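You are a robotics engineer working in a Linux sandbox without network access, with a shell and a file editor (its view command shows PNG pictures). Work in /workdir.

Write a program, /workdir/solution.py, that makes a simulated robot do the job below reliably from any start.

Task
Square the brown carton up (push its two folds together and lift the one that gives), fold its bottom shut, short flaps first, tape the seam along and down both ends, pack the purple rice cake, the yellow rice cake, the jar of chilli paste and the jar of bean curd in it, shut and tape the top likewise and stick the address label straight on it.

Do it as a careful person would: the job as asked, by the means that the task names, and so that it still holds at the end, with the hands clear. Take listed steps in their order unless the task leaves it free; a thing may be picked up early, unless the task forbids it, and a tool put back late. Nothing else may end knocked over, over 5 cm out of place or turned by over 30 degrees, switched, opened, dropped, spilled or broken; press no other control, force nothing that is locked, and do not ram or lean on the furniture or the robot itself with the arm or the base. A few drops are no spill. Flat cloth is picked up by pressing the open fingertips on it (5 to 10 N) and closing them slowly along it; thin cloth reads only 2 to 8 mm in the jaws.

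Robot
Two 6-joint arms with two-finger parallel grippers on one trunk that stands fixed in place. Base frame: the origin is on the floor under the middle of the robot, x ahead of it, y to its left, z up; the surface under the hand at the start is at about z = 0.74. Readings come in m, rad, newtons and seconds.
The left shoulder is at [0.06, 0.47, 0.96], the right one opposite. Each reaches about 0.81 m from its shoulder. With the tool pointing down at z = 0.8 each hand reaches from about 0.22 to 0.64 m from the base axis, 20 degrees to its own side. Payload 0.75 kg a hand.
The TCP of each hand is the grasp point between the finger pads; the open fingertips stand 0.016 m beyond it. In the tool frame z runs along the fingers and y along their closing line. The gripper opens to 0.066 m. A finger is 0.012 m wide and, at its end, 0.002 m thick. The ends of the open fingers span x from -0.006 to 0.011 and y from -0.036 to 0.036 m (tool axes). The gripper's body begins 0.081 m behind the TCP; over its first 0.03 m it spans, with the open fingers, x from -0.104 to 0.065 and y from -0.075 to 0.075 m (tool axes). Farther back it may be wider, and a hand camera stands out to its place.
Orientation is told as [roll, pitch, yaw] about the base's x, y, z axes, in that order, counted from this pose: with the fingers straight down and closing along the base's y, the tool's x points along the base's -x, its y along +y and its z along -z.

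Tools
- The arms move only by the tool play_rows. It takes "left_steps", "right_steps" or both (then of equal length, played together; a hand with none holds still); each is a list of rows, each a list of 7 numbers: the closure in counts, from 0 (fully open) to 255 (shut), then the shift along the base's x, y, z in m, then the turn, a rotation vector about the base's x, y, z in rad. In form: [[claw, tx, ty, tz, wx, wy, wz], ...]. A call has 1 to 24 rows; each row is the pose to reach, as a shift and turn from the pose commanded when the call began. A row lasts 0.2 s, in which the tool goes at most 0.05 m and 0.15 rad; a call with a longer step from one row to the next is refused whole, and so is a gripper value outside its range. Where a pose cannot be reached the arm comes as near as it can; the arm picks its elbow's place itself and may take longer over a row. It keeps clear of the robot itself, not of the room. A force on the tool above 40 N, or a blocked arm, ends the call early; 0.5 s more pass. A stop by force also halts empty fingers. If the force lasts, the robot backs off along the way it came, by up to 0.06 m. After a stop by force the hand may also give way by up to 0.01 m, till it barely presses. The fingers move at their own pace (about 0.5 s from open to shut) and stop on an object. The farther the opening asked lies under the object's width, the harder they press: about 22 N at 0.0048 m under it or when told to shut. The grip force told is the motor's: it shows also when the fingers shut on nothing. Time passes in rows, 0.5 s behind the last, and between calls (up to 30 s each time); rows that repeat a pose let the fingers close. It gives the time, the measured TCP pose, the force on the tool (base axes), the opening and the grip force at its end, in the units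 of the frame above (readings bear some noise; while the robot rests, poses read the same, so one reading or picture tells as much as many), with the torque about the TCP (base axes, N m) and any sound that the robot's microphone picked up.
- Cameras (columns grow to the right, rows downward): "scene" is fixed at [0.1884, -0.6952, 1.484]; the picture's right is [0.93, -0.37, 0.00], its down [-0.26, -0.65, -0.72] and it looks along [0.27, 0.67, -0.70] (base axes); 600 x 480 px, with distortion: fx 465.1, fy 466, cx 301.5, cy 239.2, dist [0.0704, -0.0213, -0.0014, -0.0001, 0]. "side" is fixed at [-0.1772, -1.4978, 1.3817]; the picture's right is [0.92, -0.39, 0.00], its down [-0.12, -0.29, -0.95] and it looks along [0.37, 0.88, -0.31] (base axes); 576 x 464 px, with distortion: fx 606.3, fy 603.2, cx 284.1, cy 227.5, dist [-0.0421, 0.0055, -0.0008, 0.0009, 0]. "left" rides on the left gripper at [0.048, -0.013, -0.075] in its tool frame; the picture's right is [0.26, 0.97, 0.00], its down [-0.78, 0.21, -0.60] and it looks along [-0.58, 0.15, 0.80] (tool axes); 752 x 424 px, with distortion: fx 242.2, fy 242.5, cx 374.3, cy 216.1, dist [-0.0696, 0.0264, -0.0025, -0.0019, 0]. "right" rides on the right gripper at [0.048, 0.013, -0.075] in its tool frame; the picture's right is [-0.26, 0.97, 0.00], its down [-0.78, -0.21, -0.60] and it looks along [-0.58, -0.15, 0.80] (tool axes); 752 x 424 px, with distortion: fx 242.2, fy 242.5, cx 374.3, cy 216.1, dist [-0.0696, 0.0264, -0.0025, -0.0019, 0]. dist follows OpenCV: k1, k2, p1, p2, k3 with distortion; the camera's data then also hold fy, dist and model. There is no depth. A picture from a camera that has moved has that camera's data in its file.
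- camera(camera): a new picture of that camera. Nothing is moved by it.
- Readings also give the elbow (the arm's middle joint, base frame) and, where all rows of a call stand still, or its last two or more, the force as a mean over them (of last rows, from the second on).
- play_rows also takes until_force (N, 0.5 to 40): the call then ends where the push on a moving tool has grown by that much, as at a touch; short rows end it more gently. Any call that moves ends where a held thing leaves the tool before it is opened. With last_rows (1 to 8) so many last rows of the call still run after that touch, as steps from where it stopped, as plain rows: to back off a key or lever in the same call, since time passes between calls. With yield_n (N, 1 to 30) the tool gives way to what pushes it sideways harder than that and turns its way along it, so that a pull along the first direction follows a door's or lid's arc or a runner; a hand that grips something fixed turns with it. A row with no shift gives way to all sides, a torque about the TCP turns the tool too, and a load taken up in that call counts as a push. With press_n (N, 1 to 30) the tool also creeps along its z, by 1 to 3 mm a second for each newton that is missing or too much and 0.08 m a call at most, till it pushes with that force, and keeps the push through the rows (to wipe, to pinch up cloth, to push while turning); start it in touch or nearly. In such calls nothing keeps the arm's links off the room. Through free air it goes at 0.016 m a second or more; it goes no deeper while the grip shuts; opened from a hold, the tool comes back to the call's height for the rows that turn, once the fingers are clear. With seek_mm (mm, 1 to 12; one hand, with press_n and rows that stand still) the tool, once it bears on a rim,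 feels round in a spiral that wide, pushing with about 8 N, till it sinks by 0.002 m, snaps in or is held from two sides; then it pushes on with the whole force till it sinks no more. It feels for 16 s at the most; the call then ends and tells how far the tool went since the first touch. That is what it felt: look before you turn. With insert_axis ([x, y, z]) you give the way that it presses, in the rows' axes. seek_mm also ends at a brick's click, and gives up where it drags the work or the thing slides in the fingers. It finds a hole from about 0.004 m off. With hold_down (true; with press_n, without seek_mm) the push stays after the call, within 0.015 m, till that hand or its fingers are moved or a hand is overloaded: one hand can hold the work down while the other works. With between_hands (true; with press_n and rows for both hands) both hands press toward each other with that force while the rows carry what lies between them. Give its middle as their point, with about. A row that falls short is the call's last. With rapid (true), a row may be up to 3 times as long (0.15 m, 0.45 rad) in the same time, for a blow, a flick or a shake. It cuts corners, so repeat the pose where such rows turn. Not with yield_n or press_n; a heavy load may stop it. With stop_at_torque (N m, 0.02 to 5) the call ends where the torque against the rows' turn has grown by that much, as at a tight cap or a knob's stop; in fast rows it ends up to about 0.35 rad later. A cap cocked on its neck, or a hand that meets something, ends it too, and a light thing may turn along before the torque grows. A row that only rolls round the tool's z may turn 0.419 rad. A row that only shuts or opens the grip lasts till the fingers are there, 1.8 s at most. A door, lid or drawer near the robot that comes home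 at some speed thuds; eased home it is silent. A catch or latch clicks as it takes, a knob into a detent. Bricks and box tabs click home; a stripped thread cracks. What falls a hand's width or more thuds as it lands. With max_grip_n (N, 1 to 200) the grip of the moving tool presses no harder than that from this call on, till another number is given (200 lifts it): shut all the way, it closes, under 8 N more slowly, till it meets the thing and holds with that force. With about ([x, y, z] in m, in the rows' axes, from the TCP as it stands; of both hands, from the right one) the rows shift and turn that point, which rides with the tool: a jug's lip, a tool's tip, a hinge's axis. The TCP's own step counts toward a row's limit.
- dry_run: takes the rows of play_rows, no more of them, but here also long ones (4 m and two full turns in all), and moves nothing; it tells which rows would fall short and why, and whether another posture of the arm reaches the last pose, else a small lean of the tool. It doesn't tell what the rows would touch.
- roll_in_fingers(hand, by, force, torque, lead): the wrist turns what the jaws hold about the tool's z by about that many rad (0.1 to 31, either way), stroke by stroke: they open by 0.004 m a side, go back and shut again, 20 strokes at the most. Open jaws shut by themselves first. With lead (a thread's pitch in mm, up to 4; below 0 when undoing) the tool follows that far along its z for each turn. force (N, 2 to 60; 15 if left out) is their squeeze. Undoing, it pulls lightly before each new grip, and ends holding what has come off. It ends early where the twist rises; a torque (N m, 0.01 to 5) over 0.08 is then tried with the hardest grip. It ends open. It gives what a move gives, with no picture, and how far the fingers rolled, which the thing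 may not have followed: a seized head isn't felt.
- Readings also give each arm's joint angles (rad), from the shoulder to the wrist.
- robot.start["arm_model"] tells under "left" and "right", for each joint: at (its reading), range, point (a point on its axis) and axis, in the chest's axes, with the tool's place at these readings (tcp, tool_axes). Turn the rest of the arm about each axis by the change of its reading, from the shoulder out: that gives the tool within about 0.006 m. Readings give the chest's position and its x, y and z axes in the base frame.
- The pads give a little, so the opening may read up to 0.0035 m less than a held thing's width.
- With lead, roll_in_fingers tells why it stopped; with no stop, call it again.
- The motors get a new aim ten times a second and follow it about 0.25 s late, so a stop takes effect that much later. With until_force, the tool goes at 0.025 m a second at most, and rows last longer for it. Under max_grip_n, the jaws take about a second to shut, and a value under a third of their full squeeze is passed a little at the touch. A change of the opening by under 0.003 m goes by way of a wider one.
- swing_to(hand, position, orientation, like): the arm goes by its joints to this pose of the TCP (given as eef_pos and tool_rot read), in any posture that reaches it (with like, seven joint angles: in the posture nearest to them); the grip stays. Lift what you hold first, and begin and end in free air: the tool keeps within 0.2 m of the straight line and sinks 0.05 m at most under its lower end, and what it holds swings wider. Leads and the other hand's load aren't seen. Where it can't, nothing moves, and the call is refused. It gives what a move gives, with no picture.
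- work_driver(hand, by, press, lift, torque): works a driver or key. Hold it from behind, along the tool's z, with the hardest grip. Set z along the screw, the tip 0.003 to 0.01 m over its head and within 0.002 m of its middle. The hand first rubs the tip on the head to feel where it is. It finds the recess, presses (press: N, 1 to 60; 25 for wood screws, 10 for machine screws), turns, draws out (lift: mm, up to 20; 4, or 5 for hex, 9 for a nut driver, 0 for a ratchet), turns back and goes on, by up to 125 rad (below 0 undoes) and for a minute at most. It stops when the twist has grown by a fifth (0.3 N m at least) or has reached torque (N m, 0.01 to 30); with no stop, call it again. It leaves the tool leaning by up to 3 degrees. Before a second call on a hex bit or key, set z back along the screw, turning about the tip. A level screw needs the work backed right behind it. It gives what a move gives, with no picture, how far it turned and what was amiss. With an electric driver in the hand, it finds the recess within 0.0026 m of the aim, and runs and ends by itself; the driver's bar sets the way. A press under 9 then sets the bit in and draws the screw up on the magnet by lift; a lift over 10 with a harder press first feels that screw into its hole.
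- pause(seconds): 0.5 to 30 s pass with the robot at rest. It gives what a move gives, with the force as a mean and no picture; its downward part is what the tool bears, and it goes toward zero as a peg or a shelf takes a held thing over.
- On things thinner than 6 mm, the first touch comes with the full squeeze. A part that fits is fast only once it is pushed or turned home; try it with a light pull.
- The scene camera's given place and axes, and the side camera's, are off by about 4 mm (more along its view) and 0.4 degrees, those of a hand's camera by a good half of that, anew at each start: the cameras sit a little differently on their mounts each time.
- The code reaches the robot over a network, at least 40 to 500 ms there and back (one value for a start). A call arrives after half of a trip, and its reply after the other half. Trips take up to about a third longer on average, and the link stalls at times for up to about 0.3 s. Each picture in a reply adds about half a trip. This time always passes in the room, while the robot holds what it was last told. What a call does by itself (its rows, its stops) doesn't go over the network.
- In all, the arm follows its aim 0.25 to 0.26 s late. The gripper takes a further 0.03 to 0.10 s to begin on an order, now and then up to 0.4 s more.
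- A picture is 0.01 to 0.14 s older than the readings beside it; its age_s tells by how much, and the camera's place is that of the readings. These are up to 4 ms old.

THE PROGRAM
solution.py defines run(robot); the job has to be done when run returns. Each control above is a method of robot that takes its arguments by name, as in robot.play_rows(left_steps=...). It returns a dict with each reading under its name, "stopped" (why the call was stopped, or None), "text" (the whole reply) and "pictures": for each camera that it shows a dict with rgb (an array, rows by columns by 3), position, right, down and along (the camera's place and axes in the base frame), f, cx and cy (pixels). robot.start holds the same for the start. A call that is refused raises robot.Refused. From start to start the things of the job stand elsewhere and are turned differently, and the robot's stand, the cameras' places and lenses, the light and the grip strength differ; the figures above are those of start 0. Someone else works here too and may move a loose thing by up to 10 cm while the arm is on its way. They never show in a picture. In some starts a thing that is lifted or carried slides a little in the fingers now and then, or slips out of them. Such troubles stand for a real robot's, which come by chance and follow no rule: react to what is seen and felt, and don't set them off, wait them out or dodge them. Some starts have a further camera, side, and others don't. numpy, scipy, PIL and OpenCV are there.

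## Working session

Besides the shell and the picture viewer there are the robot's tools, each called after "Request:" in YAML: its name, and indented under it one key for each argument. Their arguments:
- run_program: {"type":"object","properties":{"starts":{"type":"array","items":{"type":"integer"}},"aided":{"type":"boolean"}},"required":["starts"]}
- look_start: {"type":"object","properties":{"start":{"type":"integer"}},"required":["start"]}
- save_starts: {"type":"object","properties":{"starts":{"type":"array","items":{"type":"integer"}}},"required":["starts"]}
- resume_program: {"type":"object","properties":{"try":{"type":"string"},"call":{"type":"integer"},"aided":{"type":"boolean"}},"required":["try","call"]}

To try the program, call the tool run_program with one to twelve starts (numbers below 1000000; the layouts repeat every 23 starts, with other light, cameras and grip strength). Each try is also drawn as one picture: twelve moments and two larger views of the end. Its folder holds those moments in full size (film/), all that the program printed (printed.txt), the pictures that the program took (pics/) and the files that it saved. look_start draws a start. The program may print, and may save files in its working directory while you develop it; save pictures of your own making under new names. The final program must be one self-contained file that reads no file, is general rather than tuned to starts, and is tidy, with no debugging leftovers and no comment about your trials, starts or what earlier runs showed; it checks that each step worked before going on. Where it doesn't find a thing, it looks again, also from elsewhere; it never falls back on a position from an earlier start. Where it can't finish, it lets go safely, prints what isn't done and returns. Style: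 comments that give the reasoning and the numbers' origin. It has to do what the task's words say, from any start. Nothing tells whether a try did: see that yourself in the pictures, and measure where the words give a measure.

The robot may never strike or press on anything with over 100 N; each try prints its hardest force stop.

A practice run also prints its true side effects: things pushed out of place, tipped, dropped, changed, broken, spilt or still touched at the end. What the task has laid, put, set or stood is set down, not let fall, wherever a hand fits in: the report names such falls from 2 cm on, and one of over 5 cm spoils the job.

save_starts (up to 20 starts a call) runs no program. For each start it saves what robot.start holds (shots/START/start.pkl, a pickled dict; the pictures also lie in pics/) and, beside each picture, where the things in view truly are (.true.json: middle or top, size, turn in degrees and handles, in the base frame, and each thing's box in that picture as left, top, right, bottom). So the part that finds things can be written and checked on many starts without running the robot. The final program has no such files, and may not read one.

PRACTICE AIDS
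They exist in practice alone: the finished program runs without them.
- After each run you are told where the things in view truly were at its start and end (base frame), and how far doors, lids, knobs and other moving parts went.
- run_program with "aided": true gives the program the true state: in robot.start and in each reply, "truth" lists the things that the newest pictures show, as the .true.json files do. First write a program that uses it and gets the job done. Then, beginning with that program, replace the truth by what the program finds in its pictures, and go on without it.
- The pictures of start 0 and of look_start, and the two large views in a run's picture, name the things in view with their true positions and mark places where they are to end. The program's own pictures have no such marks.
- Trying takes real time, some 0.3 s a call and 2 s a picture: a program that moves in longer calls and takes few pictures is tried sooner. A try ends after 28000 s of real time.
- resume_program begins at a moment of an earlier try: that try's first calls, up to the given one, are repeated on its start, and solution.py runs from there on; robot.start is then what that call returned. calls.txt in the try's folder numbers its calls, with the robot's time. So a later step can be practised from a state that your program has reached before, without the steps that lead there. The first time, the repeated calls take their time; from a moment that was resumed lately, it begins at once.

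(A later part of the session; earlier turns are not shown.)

```bash
cd /workdir; cat src/core.py src/motion.py
```

```text
import copy
import itertools

import cv2
import numpy as np
from scipy.optimize import least_squares
from scipy.spatial import ConvexHull
from scipy.spatial.transform import Rotation

# ---------------------------------------------------------------- geometry

X, Y, Z = np.eye(3)
DOWN = np.diag([-1.0, 1.0, -1.0])       # the tool's axes at roll = pitch = yaw = 0


def vec(*values):
    return np.array(values, float)


def unit(v):
    return np.asarray(v, float) / np.linalg.norm(v)


def cos_sin(degrees):
    return np.cos(np.radians(degrees)), np.sin(np.radians(degrees))


def rot(v):
    return cv2.Rodrigues(np.asarray(v, float))[0]


def turn(axis, degrees):
    return rot(unit(axis) * np.radians(degrees))


def rotvec(R):
    return Rotation.from_matrix(R).as_rotvec()


def slerp(R0, R1, t):
    return rot(rotvec(R1 @ R0.T) * t) @ R0


def heading(v):
    return np.degrees(np.arctan2(v[1], v[0]))


def wrap(degrees, period=360):
    return (degrees + period / 2) % period - period / 2


def frame(z, x):
    """Tool axes with the fingers along z and the tool's x as near to x as may be."""
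    z = unit(z)
    x = unit(x - z * (x @ z))
    return np.column_stack([x, np.cross(z, x), z])


def lean(toward, degrees):
    """The direction that is tilted from straight down toward a level direction."""
    c, s = cos_sin(degrees)
    return toward * s - Z * c


class Failed(Exception):
    """A step did not work."""


class Slipped(Failed):
    """What a hand held has left it."""


# ---------------------------------------------------------------- the arms

# Link lengths and joint ranges as robot.start["arm_model"] gives them, without its idle third joint.
UPPER_ARM, FOREARM, HAND = vec(0.05955, 0, 0.3), 0.3, 0.1998
JOINT_LOW = vec(-3.054, -1.815, 0.035, -3.054, -1.833, -3.054)
JOINT_HIGH = vec(3.054, 1.222, 3.107, 3.054, 2.199, 3.054)
# Each joint is a spring (N m/rad) with a dead band from friction (rad), and sags under the weight
# (N) of the hand, the forearm and the upper arm: fitted to the joint readings under known loads.
STIFFNESS = vec(78, 265, 227, 55, 95, 20)
DEAD_BAND = vec(0.0038, 0.0105, 0.0095, 0.0035, 0.0033, 0.005)
LINK_WEIGHTS = vec(2.2, 8.0, 13.0)
REACH = 0.592                          # from the shoulder to the wrist, with the elbow still bent
FINGERTIP = vec(0, 0, 0.016)            # tool frame
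FULL_OPENING = 0.066


class Way:
    """Where a hand is to be: the tool point `point` at `at`, pushing with the force `push`."""

    def __init__(self, at, R, point=(0, 0, 0), push=(0, 0, 0), gap=None):
        self.R, self.point, self.push, self.gap = R, vec(*point), vec(*push), gap
        self.p = at - R @ self.point

    @property
    def at(self):
        return self.p + self.R @ self.point

    def moved(self, by=0, push=None, gap=None):
        return Way(self.at + by, self.R, self.point, self.push if push is None else push, gap)

    def toward(self, other, t):
        """The way point at the fraction t; the tool turns about the other's tool point."""
        start = self.p + self.R @ other.point
        return Way(start + (other.at - start) * t, slerp(self.R, other.R, t), other.point,
                   self.push + (other.push - self.push) * t, other.gap)


def listed(paths):
    """{arm: way point}, {arm: [way points]} or [{arm: way point}, ...] as {arm: [way points]}."""
    if isinstance(paths, list):
        return {arm: [ways[arm] for ways in paths] for arm in paths[0]}
    return {arm: [path] if isinstance(path, Way) else path for arm, path in paths.items()}


class Arm:
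    """One arm's readings, its kinematics and what it must be told to stand at a way point."""

    def __init__(self, name, start):
        self.name = name
        self.side = 1.0 if name == "left" else -1.0
        self.shoulder = vec(0.06, 0.47 * self.side, 0.96)
        self.empty()
        self.bias = np.zeros(6)                 # what the spring model misses, learnt on the way
        self.read(start)
        self.gap = FULL_OPENING
        self.rebase()
        # At rest the arm already hangs below its command by the sag.
        self.command = self.fk(self.q + self.sag(self.q, self.goal))[:2]
        self.slack, self.adrift = np.zeros(6), False

    def carry(self, thing, weight, centre, points):
        """Take note of a load: its weight, its centre and the points that span it, in the tool frame."""
        self.held, self.load, self.carried = thing, (weight, centre), np.column_stack([points, np.zeros(len(points))])

    def empty(self):
        self.carry(None, 0.0, np.zeros(3), np.zeros((0, 3)))

    def read(self, reply):
        self.p = vec(*reply[self.name + "_eef_pos"])
        self.R = Rotation.from_euler("xyz", reply[self.name + "_tool_rot"]).as_matrix() @ DOWN
        self.force = vec(*reply[self.name + "_wrist_force"])
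        self.torque = vec(*reply[self.name + "_wrist_torque"])
        self.width = reply[self.name + "_grip_width"]
        joints = np.delete(reply[self.name + "_joint angles"], 2)
        self.q = self.nearest(self.p, self.R, joints, margin=-0.1)
        if self.q is None or np.abs(self.q - joints).max() > 0.05:
            self.q = joints

    def rebase(self):
        """After a stop the command lies near the measured pose; the next free move tells how near."""
        self.command, self.adrift = (self.p, self.R), True
        self.goal, self.q_goal = Way(self.p, self.R), self.q
        self.slack = np.clip(-self.sag(self.q, self.goal), -DEAD_BAND, DEAD_BAND)

    def point(self, local):
        return self.p + self.R @ local

    def behind(self):
        """By how much the hand has stayed behind its way point."""
        return self.goal.at - self.point(self.goal.point)

    def fk(self, q):
        """TCP, tool axes, the joints' places and the joints' axes."""
        s = -self.side
        R0 = rot(Z * s * q[0])
        R1 = R0 @ rot(Y * q[1])
        R2 = R1 @ rot(Y * q[2])
        R3 = R2 @ rot(Z * s * q[3])
        R = R3 @ rot(Y * q[4]) @ rot(Z * s * q[5])
        elbow = self.shoulder + R1 @ UPPER_ARM
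        wrist = elbow + R2[:, 2] * FOREARM
        places = np.array([self.shoulder, self.shoulder, elbow, wrist, wrist, wrist])
        axes = np.array([Z * s, R0[:, 1], R0[:, 1], R2[:, 2] * s, R3[:, 1], R[:, 2] * s])
        return wrist + R[:, 2] * HAND, R, places, axes

    def ik(self, p, R, margin=0.0):
        """The postures (elbow up, wrist bent either way) that reach the pose."""
        s = -self.side
        w = p - R[:, 2] * HAND - self.shoulder
        upper, offset = np.linalg.norm(UPPER_ARM), np.arctan2(UPPER_ARM[0], UPPER_ARM[2])
        c = (w @ w - upper ** 2 - FOREARM ** 2) / (2 * upper * FOREARM)
        if abs(c) > 1:
            return []
        bend, swing = np.arccos(c), np.arctan2(w[1], w[0])
        q1 = np.arctan2(np.hypot(w[0], w[1]), w[2]) - offset - np.arctan2(
            FOREARM * np.sin(bend), upper + FOREARM * c)
        M = (rot(Z * swing) @ rot(Y * (q1 + bend + offset))).T @ R
        postures = [vec(s * swing, q1, bend + offset, s * np.arctan2(k * M[1, 2], k * M[0, 2]),
                        k * np.arccos(np.clip(M[2, 2], -1, 1)), s * np.arctan2(k * M[2, 1], -k * M[2, 0]))
                    for k in (1, -1)]
        return [q for q in postures if np.all(q > JOINT_LOW + margin) and np.all(q < JOINT_HIGH - margin)]

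    def nearest(self, p, R, like, margin=0.0):
        return min(self.ik(p, R, margin), key=lambda q: np.abs(q - like).sum(), default=None)

    def posture(self, way, margin=0.0):
        """The posture with the wrist bent forward, which leaves its joints the most room."""
        for q in self.ik(way.p, way.R, margin):
            if q[4] > 1.5 * margin:
                return q
        raise Failed("the %s hand cannot reach %s" % (self.name, np.round(way.p, 3)))

    def eased(self, way):
        """The way point with the hand leant toward the shoulder, by up to 12 degrees, if the arm is too short."""
        to_wrist, to_shoulder = way.p - way.R[:, 2] * HAND - way.at, self.shoulder - way.at
        a, b = np.linalg.norm(to_wrist), np.linalg.norm(to_shoulder)
        now, needed = np.degrees(np.arccos(np.clip([to_wrist @ to_shoulder, (a * a + b * b - REACH ** 2) / 2], -a * b, a * b) / (a * b)))
        if now <= needed:
            return way
        return Way(way.at, turn(np.cross(to_wrist, to_shoulder), min(now - needed, 12)) @ way.R, way.point, way.push, way.gap)

    def sag(self, q, way):
        """How far the joints give under the arm's weight, the load and the push."""
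        p, R, places, axes = self.fk(q)

        def torques(force, at):
            return np.einsum("ij,ij->i", np.cross(axes, at - places), force[None])

        hand, fore, upper = LINK_WEIGHTS
        moment = torques(Z * hand, p) + torques(way.push, p + R @ way.point)
        moment += torques(Z * self.load[0], p + R @ self.load[1])
        moment[:3] += torques(Z * (fore - hand), places[3])[:3]
        moment[:2] += torques(Z * (upper - fore), places[2])[:2]
        return moment / STIFFNESS

    def plan(self, ways):
        """For each way point its posture, the friction's state and the pose to command."""
        q, slack, plan = self.q_goal, self.slack, []
        for way in map(self.eased, ways):
            new = self.nearest(way.p, way.R, q)
            # Near a straight wrist joints 4 and 6 may swing against each other; elsewhere a jump
            # means that a joint has run out of its range.
            if new is None or np.abs(new - q).max() > (0.7 if abs(q[4]) > 0.3 else 2.0):
                raise Failed("the %s hand cannot reach %s" % (self.name, np.round(way.p, 3)))
            slack = np.clip(slack + 4 * (new - q), -DEAD_BAND, DEAD_BAND)
            q = new
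            plan.append((way, q, slack, self.fk(q + slack + self.bias + self.sag(q, way))[:2]))
        return plan
from room import *

# ---------------------------------------------------------------- moving

class Robot:
    """Moves both arms through way points, with the joints' give and friction allowed for."""

    def __init__(self, robot):
        self.robot, self.room = robot, Room()
        self.left, self.right = Arm("left", robot.start), Arm("right", robot.start)
        self.arms = (self.left, self.right)

    def read(self, reply):
        for arm in self.arms:
            arm.read(reply)

    def note(self, thing, place):
        """Take note of where a thing now is; None if it has left the table."""
        thing.place = place
        if place:
            self.room.put(thing.name, thing.shape(place))
        else:
            self.room.drop(thing.name)

    def move(self, paths, step=0.03, swing=0.1, hold=0, **options):
        """Play the paths, at most `step` m and `swing` rad a row.

        Returns False where the robot stopped the move."""
        paths = listed(paths)
        ways = {arm: [arm.goal] for arm in paths}
        for targets in zip(*paths.values()):
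            pairs = [(ways[arm][-1], target) for arm, target in zip(paths, targets)]
            count = int(np.ceil(max(max(np.linalg.norm(b.p - a.p) / step, np.linalg.norm(rotvec(b.R @ a.R.T)) / swing,
                                        np.linalg.norm(b.push - a.push) / 5, 1) for a, b in pairs)))
            for arm, (a, b) in zip(paths, pairs):
                ways[arm] += [a.toward(b, k / count) for k in range(1, count + 1)]
        plans = {arm: arm.plan(ways[arm][1:] + ways[arm][-1:] * hold) for arm in paths}
        rows = self.split_long_rows(plans)
        calls = -(-len(rows) // 24)
        for part in np.array_split(np.arange(len(rows)), calls):
            steps = {arm.name + "_steps": [] for arm in paths}
            for k in part:
                for arm, (way, _, _, (p, R)) in zip(paths, rows[k]):
                    arm.gap = arm.gap if way.gap is None else way.gap
                    steps[arm.name + "_steps"].append([float(value) for value in (
                        255 * (1 - arm.gap / FULL_OPENING), *(p - arm.command[0]), *rotvec(R @ arm.command[1].T))])
            reply = self.robot.play_rows(**steps, **options)
            self.read(reply)
            for arm, row in zip(paths, rows[part[-1]]):
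                arm.goal, arm.q_goal, arm.slack, arm.command = row
            if reply["stopped"]:
                for arm in self.arms:
                    arm.rebase()
            for arm in self.arms:
                # Everything that is carried is at least 0.02 m thick.
                if arm.held and arm.width < 0.008:
                    self.note(arm.held, Place(*arm.point(arm.load[1])[:2], arm.held.place.yaw))
                    arm.empty()
                    raise Slipped("the %s hand lost what it held" % arm.name)
            if reply["stopped"]:
                return False
        return True

    @staticmethod
    def split_long_rows(plans):
        """Rows for all arms, with further ones put in where the commands lie too far apart."""
        rows, before = [], [arm.command for arm in plans]
        for row in zip(*plans.values()):
            count = int(np.ceil(max(max(np.linalg.norm(p - p0) / 0.048, np.linalg.norm(rotvec(R @ R0.T)) / 0.145, 1)
                                    for (p0, R0), (_, _, _, (p, R)) in zip(before, row))))
            for t in np.arange(1, count + 1) / count:
                rows.append([(*state, (p0 + (p - p0) * t, slerp(R0, R, t)))
                             for (p0, R0), (*state, (p, R)) in zip(before, row)])
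            before = [entry[3] for entry in row]
        return rows

    def go(self, paths, within=None, **options):
        """A move through free air; with `within` (m) it is corrected until it is that near."""
        paths = listed(paths)
        if not self.move(paths, **options):
            raise Failed("a hand met something on its way")
        for arm in paths:
            if arm.adrift:
                p, R = arm.command
                arm.command, arm.adrift = (p + arm.p - arm.goal.p, arm.R @ arm.goal.R.T @ R), False
                self.move({arm: arm.goal})
        for _ in range(3 if within else 0):
            off = [arm for arm in paths if np.linalg.norm(arm.behind()) > within]
            if not off:
                break
            for arm in off:
                if np.linalg.norm(arm.p - arm.goal.p) > 0.016:
                    raise Failed("the %s hand is held up on its way" % arm.name)
                error = arm.q_goal - arm.q
                if abs(arm.q[4]) < 0.3:
                    error[[3, 5]] = 0
                # A joint that stopped short needs a longer lead; one that overshot leads the other way.
                short = error * arm.slack > 0
                arm.bias = np.clip(arm.bias + error * np.where(short, 1.0, 0.5), -0.02, 0.02)
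                arm.q_goal = arm.q_goal - error
            self.move({arm: arm.goal for arm in off})

    def grip(self, arm, gap, **options):
        self.move({arm: arm.goal.moved(gap=gap)}, hold=2, **options)

    def travel(self, ways, pace=1.0):
        """A wide move, {arm: way point}, by the joints and over whatever stands in between."""
        for arm in self.arms:
            if arm not in ways:
                self.room.put("other arm", arm_shape(arm))
        routes = {arm: self.room.route(arm, way) for arm, way in ways.items()}
        self.room.drop("other arm")
        paths = {arm: [] for arm in ways}
        for leg in range(3):
            count = int(np.ceil(max(np.abs(q[leg + 1] - q[leg]).max() for q in routes.values()) / 0.2))
            for arm, q in routes.items():
                paths[arm] += [Way(*arm.fk(between)[:2]) for between in np.linspace(q[leg], q[leg + 1], count + 1)[1:]]
                arm.bias = np.zeros(6)
        self.go({arm: paths[arm][:-1] + [way] for arm, way in ways.items()}, step=0.045 * pace, swing=0.14 * pace)

    def bear(self, ways, reach):
        """Press on surfaces whose places are known only within `reach`, with the way points' pushes.

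        A soft arm comes to rest on the surface whatever it was told, so its way point is moved to
        there until the two agree. Returns, for each arm, how far along its push the way point went."""
        shifts = dict.fromkeys(ways, 0.0)
        for _ in range(6):
            self.move({arm: way.moved(unit(way.push) * shifts[arm]) for arm, way in ways.items()}, step=0.006)
            ahead = {arm: -arm.behind() @ unit(way.push) for arm, way in ways.items()}
            shifts = {arm: shifts[arm] + ahead[arm] for arm in ways}
            if max(map(abs, shifts.values())) > reach:
                break
            if max(map(abs, ahead.values())) < 0.003:
                return shifts
        raise Failed("a hand finds nothing to bear on")

    def withdraw(self):
        """Both hands stop pushing and come back along their fingers and up; empty ones open a little first."""
        def back(arm, distance, up):
            return Way(arm.p - arm.R[:, 2] * distance + Z * up, arm.R, gap=None if arm.held else max(arm.gap, 0.03))

        for arm in self.arms:
            for paths in ([back(arm, 0, 0)] * 3, [back(arm, 0.03, 0.01), back(arm, 0.05, 0.06)]):
                try:
                    self.move({arm: paths}, step=0.015)
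                except Failed:
                    break
```

```bash
cd /workdir; cat src/tape.py src/square.py
```

```text
from pack import *

# ---------------------------------------------------------------- taping

# The fingers take the gun's handle here, leaning toward the roller; once lifted it droops between the
# pads until the handle's end rests against the hand.
GRIP_ON_GUN, PICK_LEANS, HELD_LEAN = vec(-0.05, HANDLE[1], 0), (34, 42), 54


def way_up_from(w, place):
    """Way points from the grasp on the lying gun upward, 0.02 m apart.

    The hand leans further as it rises, which keeps its wrist bent and the drooping gun level.
    The forearm cannot quite make half a turn, so the hand may have to stand a little askew."""
    first = np.interp(place.centre[0], [0.43, 0.52], PICK_LEANS)
    for askew in (0, 3, -3, 6, -6, 9, -9, 12, -12, 15, -15):
        ways = [Way(place.at(GRIP_ON_GUN[0] + 4 * up ** 2, GRIP_ON_GUN[1], GUN_HEIGHT + up),
                    turn(Z, askew) @ place.axes @ frame(lean(X, first + 200 * up), X)) for up in np.arange(6) * 0.02]
        try:
            if np.abs(np.diff([w.right.posture(way, 0.13) for way in ways], axis=0)).max() < 0.5:
                return ways
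        except Failed:
            continue
    raise Failed("the gun lies out of reach")


def hanging(w):
    """The gun with its nose down in front of the shoulder: on the way through here it never lies on its back."""
    return {w.right: Way(*w.right.fk(np.radians([5, 15, 65, 35, 75, -35]))[:2])}


def take_gun(w):
    gun, right = w.gun, w.right
    for _ in range(6):
        planned = gun.place
        ways = way_up_from(w, planned)
        w.travel({right: ways[4].moved(gap=0.06)})
        if not w.find(gun, [w.view("right", right)], 0.15, right):
            w.find_again(gun, right)
        if not gun.place.near(planned, 0.015, 6):
            continue
        w.go({right: way_up_from(w, gun.place)[2].moved(Z * 0.01)}, within=0.002)
        if not w.find(gun, [w.view("right", right)], 0.03, right):
            continue
        ways = way_up_from(w, gun.place)
        w.go({right: ways[2]}, within=0.002)
        if w.move({right: ways[1]}, step=0.01) and right.behind()[2] > -0.008 and w.move({right: ways[0]}, step=0.01):
            w.move({right: ways[0].moved(gap=0.0)}, hold=4, max_grip_n=10)
            if 0.017 < right.width < 0.027:
                # It goes back to where it was first taken from, as this hand's readings tell that.
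                w.plan.gun = w.plan.gun or gun.place
                in_hand = frame(lean(X, HELD_LEAN), X)
                points = np.vstack([part[::5] for part in GUN[1:]])
                right.carry(gun, 4.5, (vec(0.035, -0.01, 0) - GRIP_ON_GUN) @ in_hand, (points - GRIP_ON_GUN) @ in_hand)
                w.room.drop(gun.name)
                w.go({right: ways[1:]}, step=0.015)
                w.grip(right, 0.0, max_grip_n=200)
                w.travel(hanging(w), pace=0.7)
                return
            w.grip(right, 0.06)
        w.go({right: ways[2:]})
    raise Failed("the gun could not be gripped")


def put_gun_back(w):
    """Its drooping nose meets the table first, which turns it level again."""
    right, ways = w.right, way_up_from(w, w.plan.gun)
    w.travel(hanging(w), pace=0.7)
    w.travel({right: ways[-1]}, pace=0.7)
    w.move({right: ways[::-1]}, step=0.01)
    right.empty()
    w.grip(right, 0.06)
    w.note(w.gun, w.plan.gun)
    w.go({right: ways[1:5]})


class Stroke:
    """The gun's way along the seam toward the robot, told as that of its roller.

    x counts from the carton's middle along the stroke, z from its top; `lean` is how far the handle leads."""

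    def __init__(self, carton):
        self.carton = carton
        self.in_hand = frame(lean(X, HELD_LEAN), X)
        self.roller = (ROLLER - GRIP_ON_GUN) @ self.in_hand

    def way(self, x, z, lean, push=0.0, down=0.0):
        c, s = cos_sin(lean)
        u = self.carton.place.u
        nose, blade = u * s - Z * c, Z * s + u * c
        R, force = np.column_stack([nose, blade, np.cross(nose, blade)]) @ self.in_hand, -u * push - Z * down
        # The pads give, so the gun turns back under the push, by a radian for 18 N m.
        axle = self.in_hand[2]
        give = axle * (np.cross(self.roller, -force @ R) @ axle) / 18
        return Way(self.carton.at(-x, 0, z), R, rot(give) @ self.roller, force)

    def align(self, w):
        """Measure where the hanging roller truly is against the carton; returns by how much it was off."""
        carton, right = self.carton, w.right
        views, behind = w.look(w.left), (GREEN, LIGHT, CREAM)
        roller, axes = right.point(self.roller), right.R @ self.in_hand.T

        def gun(*error):
            return [roller + error[:3] + (points - ROLLER) @ (rot(error[3:]) @ axes).T for points in GUN[:4]]

        def shut(*values):
            return carton_shape(Place(*values), carton.rim + BOARD / 2)

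        error = np.zeros(6)
        frame_fit = Fit(shut, carton.place.values, (0.008, 0.008, 3),
                        outlines_of(views, shut(*carton.place.values), (BROWN, ORANGE), gun(*error), behind=behind))
        views = [frame_fit.corrected(view) for view in views]
        for _ in range(2):
            fit = Fit(gun, error, (0.02,) * 3 + (0.06,) * 3,
                      outlines_of(views, gun(*error), (RED, ORANGE), frame_fit.parts, behind=behind, slack=0.04), aligned=True)
            error = fit.values
        if frame_fit.support < 60 or fit.support < 40:
            raise Failed("the gun and the carton do not show together")
        carton.place = Place(*frame_fit.values)
        self.roller = self.roller + error[:3] @ right.R
        return np.linalg.norm(error[:3])


def draw_tape(w):
    """One strip up the far wall, along the seam and down the near wall, while the left hand holds the carton.

    The tape sticks where the roller bears with some 4 N; the joints' friction takes a part of each push."""
    carton, (left, right) = w.carton, w.arms
    stroke = Stroke(carton)
    way, u, v = stroke.way, carton.place.u, carton.place.v
    wall, top = LENGTH / 2 + BOARD / 2 + ROLLER_RADIUS, ROLLER_RADIUS + 0.002

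    def on_both_flaps(height, down=0.0, brace=0.0):
        return Way(carton.at(-0.08, 0, height + 0.003), frame(lean(u, 42), -Z), HEEL, -Z * down + u * brace, FULL_OPENING)

    def beside_seam(height, down=0.0, brace=0.0):
        return Way(carton.at(0.02, 0.055, height + 0.003), frame(lean(unit(u * 0.6 - v), 36), Z), TOE,
                   -Z * down - u * brace, FULL_OPENING)

    def lay_far_wall():
        w.go({right: [way(-wall - 0.022, -0.01, 0), way(-wall - 0.018, -0.054, -15)]}, within=0.003)
        w.move({left: on_both_flaps(0, 12, 4)})
        far = w.bear({right: way(-wall, -0.054, -15, 8)}, 0.035)[right] - wall
        w.move({right: way(far, -0.004, -10, 8)}, step=0.008)
        w.move({right: [way(far - 0.004, 0, -5), way(far - 0.004, 0.03, 5)], left: [on_both_flaps(0, 12)] * 2}, step=0.01)

    def lay_top():
        """The gun stays upright over its roller, so that the push does not twist it in the fingers."""
        w.go({right: way(-0.1, 0.03, 12)})
        level = top - w.bear({right: way(-0.1, top, 12, 0, 11)}, 0.025)[right]
        w.move({right: [way(-0.114, level, 12, 0, 11), way(-0.065, level, 14, 1, 11)]}, step=0.008)
        w.go({left: [on_both_flaps(0.03), on_both_flaps(0.05).moved(v * 0.15)]})
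        w.move({right: way(0.085, level, 18, 1, 11)}, step=0.01)
        w.travel({left: beside_seam(0.05).moved(v * 0.05)})
        w.go({left: beside_seam(0.02)})
        w.move({left: beside_seam(0, 12)}, step=0.01)
        w.move({right: [way(0.114, level, 20, 1, 11), way(0.11, level + 0.012, 22)]}, step=0.008)

    def lay_near_wall():
        """The handle leads far, so that the roll clears the rim; tipping the gun back onto its blade cuts the tape."""
        w.go({right: way(0.1, top + 0.02, 52)})
        rim = -w.bear({right: way(0.1, top, 52, 0, 7)}, 0.025)[right]
        w.move({right: [way(0.1, rim + top + 0.01, 52), way(wall + 0.012, rim + top + 0.004, 52), way(wall + 0.016, rim - 0.025, 52)],
                left: [beside_seam(0, 12)] * 2 + [beside_seam(0, 12, 3)]}, step=0.01)
        near = wall - w.bear({right: way(wall, rim - 0.025, 52, -8)}, 0.03)[right]
        w.move({right: [way(near, rim + z, 52, -9) for z in (-0.01, -0.054)]}, step=0.006)
        w.move({right: way(near, rim - 0.054, 31, -7)}, step=0.01)
        w.move({right: [way(near + 0.015, rim - 0.05, 30), way(near + 0.025, 0.05, 30)], left: [beside_seam(0, 12)] * 2}, step=0.01)

    w.travel({left: on_both_flaps(0.08)})
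    w.go({left: on_both_flaps(0.06)}, within=0.003)
    w.move({left: [on_both_flaps(0.03, 5), on_both_flaps(0, 12)]}, step=0.01)
    w.expect(long=(90, 90))
    w.travel({right: way(-wall - 0.03, 0.035, 8)}, pace=0.7)
    for _ in range(3):
        w.go({right: way(-wall - 0.03, 0.035, 8)}, within=0.003)
        if stroke.align(w) < 0.012:
            break
    lay_far_wall()
    lay_top()
    lay_near_wall()
    w.go({right: way(0.1, 0.1, 25).moved(-v * 0.15), left: beside_seam(0.08)})


def bare_spots(w):
    """The places (u, z) on the seam and down both ends where the pictures show card instead of tape."""
    carton = w.carton
    u, v = carton.place.u, carton.place.v
    views = w.stand_back(carton.at())
    w.see_carton(views)
    w.travel({w.left: w.gaze(w.left, carton.at(-LENGTH / 2), u - v * 0.6, 25, 0.17),
              w.right: w.gaze(w.right, carton.at(LENGTH / 2), v - u * 0.75, 30, 0.16)})
    views += w.look(*w.arms)[1:]
    views = [Fit(carton.shape, carton.values, (0.001, 0.001) + (0.3,) * 5,
                 outlines_of([view], carton.shape(*carton.values), (BROWN, ORANGE), gun_shape(w.gun.place))).corrected(view)
             for view in views]
    spots = [(x, BOARD / 2, Z) for x in np.arange(-0.11, 0.111, 0.02)]
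    spots += [(end * (LENGTH + BOARD) / 2, z, u * end) for end in (-1, 1) for z in (-0.012, -0.03, -0.046)]
    bare = []
    for x, z, normal in spots:
        # Tape is redder and less blue than the card on either side of it, where it does not glare.
        points, votes = vec(*[carton.at(x, y, z) for y in (-0.055, -0.045, 0.045, 0.055, -0.012, -0.007, 0.007, 0.012)]), 0.0
        for view in views:
            toward = view.position - points[-1]
            card = view.sample(view.shows(BROWN, ORANGE), points, False)
            if unit(toward) @ normal > 0.25 and card[:4].sum() >= 2 and card[4:].sum() >= 3:
                warmth = view.sample(view.shade, points) @ vec(1, -1)
                more = np.median(warmth[4:][card[4:]]) - np.median(warmth[:4][card[:4]])
                votes += (1.5 if more > 0.15 else -1 if abs(more) < 0.07 else 0) * (unit(toward) @ normal) / np.linalg.norm(toward)
        if votes < 0:
            bare.append((x, z))
    return bare


def tape_shut(w):
    w.see_carton()
    take_gun(w)
    draw_tape(w)
    put_gun_back(w)
    if bare_spots(w):
        raise Failed("the tape leaves a part of the seam bare")
from goods import *

# ---------------------------------------------------------------- squaring the carton up

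# The two corners of a fingertip, on the side of the tool's -x and +x.
TOE, HEEL = vec(-0.006, 0, 0.016), vec(0.006, 0, 0.016)


def see_flat(w):
    if not w.find(w.flat, w.stand_back(w.flat.place.centre * vec(0, 1, 1) + X * max(w.flat.place.centre[0], 0.36)), 0.2):
        raise Failed("the flat carton is not to be seen")


def slide_flat(w):
    """Slide the flat carton to its place under both hands' fingertips, which grip better than the table."""
    goal, gun = w.plan.flat, gun_shape(w.gun.place)
    for _ in range(4):
        start = w.flat.place
        if start.near(goal, 0.012, 4):
            return
        v = np.clip(0.43 - (start.centre[0] + goal.centre[0]) / 2, -0.09, 0.09)

        def fingers(place, height=0.0, force=0.0):
            return {arm: Way(place.at(-0.165 * arm.side, v, 0.011 + height), frame(lean(unit(place.v + place.u * arm.side), 20), -place.v),
                             FINGERTIP, -Z * force, 0.03) for arm in w.arms}

        # Sideways first or last, whichever keeps farther from the gun.
        corner = max((start.toward(goal, 0.5), Place(start.centre[0], *goal.values[1:]), Place(*start.values[:1], goal.centre[1], start.yaw)),
                     key=lambda place: min(separation(flat_shape(place.toward(end, t)), gun) for end in (start, goal) for t in (0, 0.5, 0.9)))
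        w.travel(fingers(start, 0.06))
        w.go(fingers(start, 0.01))
        w.move(fingers(start, 0, 7), step=0.005)
        w.move([fingers(place, 0, 7) for place in (corner, goal)], step=0.012, swing=0.03)
        w.go({arm: Way(arm.point(FINGERTIP) + Z * 0.05, arm.goal.R, FINGERTIP) for arm in w.arms})
        w.note(w.flat, goal)
        see_flat(w)
    raise Failed("the flat carton would not slide to its place")


def part_the_layers(w, rise):
    """Squeeze the two folds and lift the right one, which gives. Returns where the fingertips met the folds.

    The layers part only if a fingertip's corner bears on the crease itself, `rise` above the table."""
    left, right = w.arms
    for _ in range(3):
        flat = w.flat.place
        u = flat.u
        axes = {left: frame(lean(u, 6), -u), right: frame(lean(-u, 15), u)}

        def beside(height):
            return {arm: Way(flat.at(-arm.side * (FLAT[0] / 2 + 0.012), 0, height), axes[arm], TOE, gap=0.03) for arm in w.arms}

        w.travel(beside(0.1))
        if w.find(w.flat, w.look(*w.arms), 0.2) and w.flat.place.near(flat, 0.015, 4):
            break
        slide_flat(w)
    flat = w.flat.place
    w.go(beside(0.01), within=0.003)
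    w.bear({arm: way.moved(push=-Z * 9) for arm, way in beside(0).items()}, 0.025)
    near, far = left.point(TOE), right.point(TOE) + Z * rise
    w.move({left: Way(near, axes[left], TOE, -Z * 3)})
    w.go({right: Way(far, axes[right], TOE)}, within=0.001)

    def squeeze(force, lift):
        return {left: Way(near, axes[left], TOE, u * force - Z * 4),
                right: Way(far + Z * lift - u * lift ** 2 / 0.45, axes[right], TOE, -u * force)}

    # The hands follow their push until the folds stop them.
    for _ in range(5):
        w.move(squeeze(7, 0), step=0.004, hold=1)
        closed = (left.point(TOE) - near) @ u, (right.point(TOE) - far) @ u
        near, far = left.point(TOE), far + u * closed[1]
        span = np.linalg.norm(right.point(TOE) - near)
        if closed[0] - closed[1] < 0.004 and span < FLAT[0] + 0.01 or span < FLAT[0] - 0.03:
            break
    for force, lift in ((9, 0.02), (14, 0.035), (19, 0.045), (14, 0.06)):
        w.move(squeeze(force, lift), step=0.01)
    # With the fold 0.06 m up, a carton that has opened is 0.008 m shorter than one that only tilts.
    if not 0.005 < span - np.linalg.norm(right.point(TOE) - left.point(TOE)) < 0.02:
        w.move([squeeze(7, 0.02), squeeze(0, 0)], step=0.01)
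        raise Failed("the carton's layers did not part")
    return near, far


def on_the_fold(crease, u, angle, hold, drive=1.5):
    """The right fingertips on the upper fold, holding toward the crease below and driving round it."""
    c, s = cos_sin(angle)
    radial, along = u * c + Z * s, Z * c - u * s
    return Way(crease + radial * WIDTH, frame(lean(-u, 15), u), TOE, along * drive - radial * hold, 0.03)


def overbend(w, crease, u):
    """Push the walls on to where their creases stop, at 135 degrees: held there, they spring back to square."""
    right = w.right
    w.move({right: [on_the_fold(crease, u, *stage) for stage in ((100, 7), (110, 5), (120, 4), (128, 3), (132, 2.5))]}, step=0.01)
    w.bear({right: right.goal.moved(push=right.goal.push * vec(1, 1, 0) / 2 - Z * 7)}, 0.03)
    w.robot.pause(seconds=8)
    crease = right.point(TOE) - (Z - u) * WIDTH * np.sqrt(0.5)
    w.move({right: [on_the_fold(crease, u, angle, 2, 0.5) for angle in (125, 115, 105, 95, 89)]}, step=0.01)
    w.go({right: right.goal.moved(Z * 0.03 + u * 0.01, push=Z * 0)})
    return Place(*(crease - u * LENGTH / 2)[:2], heading(u))


def raise_the_walls(w, far):
    """Swing the right fold up about the crease below it, while the left fingers keep the carton from leaving.

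    They lean back as the left wall rises, and push the carton along so that the hand has room for that."""
    left, right = w.arms
    u = w.flat.place.u
    heel, crease = left.point(HEEL) + Z * 0.001, far - u * WIDTH - Z * 0.006
    slide = max((w.plan.squared.at(-LENGTH / 2) - heel) @ u, 0.01)
    for angle, part in ((28, 0), (34, 0.3), (40, 0.6), (48, 0.9), (56, 1), (66, 1), (76, 1), (88, 1)):
        tilt = np.interp(angle, [38, 80], [6, 50])
        stop = Way(heel + u * (slide * part + 0.012 * (1 - cos_sin(tilt)[0])), frame(lean(u, tilt), -u), HEEL, u * 4)
        if not w.move({left: stop, right: on_the_fold(crease + u * slide * part, u, angle, 4)}, step=0.01):
            raise Failed("the carton jammed as it was raised")
    crease = crease + u * (slide - left.behind() @ u)
    w.move({right: on_the_fold(crease, u, 92, 7)})
    clear = left.goal.moved(push=Z * 0)
    w.go({left: [clear.moved(Z * 0.015 - u * 0.01), clear.moved(Z * 0.08 - u * 0.05),
                 Way(clear.at + Z * 0.17 - u * 0.19, frame(lean(u, 40), -u), HEEL)]})
    return overbend(w, crease, u)


def see_tube(w, views=None):
    """Measure the place and the walls' angle of the carton on its side."""
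    place, angle = w.tube
    w.room.put("carton", tube_shape(place, angle))
    fit = w.fit_carton(views or w.stand_back(place.at(z=0.1)), lambda x, y, yaw, angle: tube_shape(Place(x, y, yaw), angle),
                       (*place.values, angle), (0.02, 0.02, 5, 10))
    w.tube = Place(*fit.values[:3]), fit.values[3]
    return w.tube


def square_up(w):
    for rise in (0.0065, 0.0045, 0.0085, 0.003):
        slide_flat(w)
        try:
            _, far = part_the_layers(w, rise)
            break
        except Failed:
            w.withdraw()
            see_flat(w)
    else:
        raise Failed("the flat carton would not open")
    w.tube = raise_the_walls(w, far), 90
    w.note(w.flat, None)
    for _ in range(3):
        place, angle = see_tube(w)
        if angle > 78:
            return
        crease = place.at(LENGTH / 2, 0, 0.002)
        touching = on_the_fold(crease, place.u, angle, 0, 0)
        w.travel({w.right: touching.moved(place.u * 0.02 + Z * 0.02, gap=0.03)})
        w.move({w.right: [on_the_fold(crease, place.u, between, 5) for between in np.linspace(angle, 92, 5)]}, step=0.01)
        w.tube = overbend(w, crease, place.u), 90
    raise Failed("the carton does not stay square")


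def stand_on_its_top(w):
    """Lift the carton by both short bottom flaps; it swings down and is set on its top flaps."""
    end = w.plan.standing

    def pinch(place, v, height, turned=0.0, gap=None, back=0.0):
        """The left wrist can follow less than half of the carton's turn."""
        return {arm: Way(place.at(-arm.side * LENGTH / 2, v, height) - R[:, 2] * back, R, gap=gap)
                for arm, part in zip(w.arms, (0.44, 1)) for R in [turn(place.u, -turned * part) @ frame(lean(place.v, 48), -place.v)]}

    for _ in range(3):
        place, angle = w.tube
        start = place.moved(u=0.1 / np.tan(np.radians(angle)))
        # The fingers come in high, where the hands' cameras pass over the arms' plate.
        w.travel(pinch(start, -0.14, 0.2, 0, 0.05, 0.04))
        w.go([pinch(start, -0.119, 0.122, back=0.045), pinch(start, -0.119, 0.122), pinch(start, -0.119, 0.095)], within=0.002)
        # The right hand turns the carton; the left grip is so light that its flap turns between the pads.
        w.move(pinch(start, -0.119, 0.095, gap=0.0), hold=5, max_grip_n=2)
        w.grip(w.right, 0.0, max_grip_n=15)
        # The turn keeps just behind what the rise allows, so the far end skims the table.
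        w.move([pinch(start.toward(end, t), -0.119 * (1 - t), height, turned) for t, height, turned in
                ((0.1, 0.15, 10), (0.3, 0.22, 28), (0.6, 0.27, 52), (0.85, 0.29, 70), (1, 0.29, 84))], step=0.02)
        w.grip(w.right, 0.0, max_grip_n=2)
        w.move(pinch(end, 0, 0.266, 84), step=0.01)
        w.move(pinch(end, 0, 0.266, 84, 0.03), hold=2, max_grip_n=200)
        w.go(pinch(end, 0, 0.266, 70, back=0.05))
        w.carton = Carton(end, UPSIDE_DOWN)
        w.expect()
        views = w.stand_back(w.carton.at())
        try:
            w.see_carton(views)
            return
        except Failed:
            see_tube(w, views)
    raise Failed("the carton could not be stood on its top")
```

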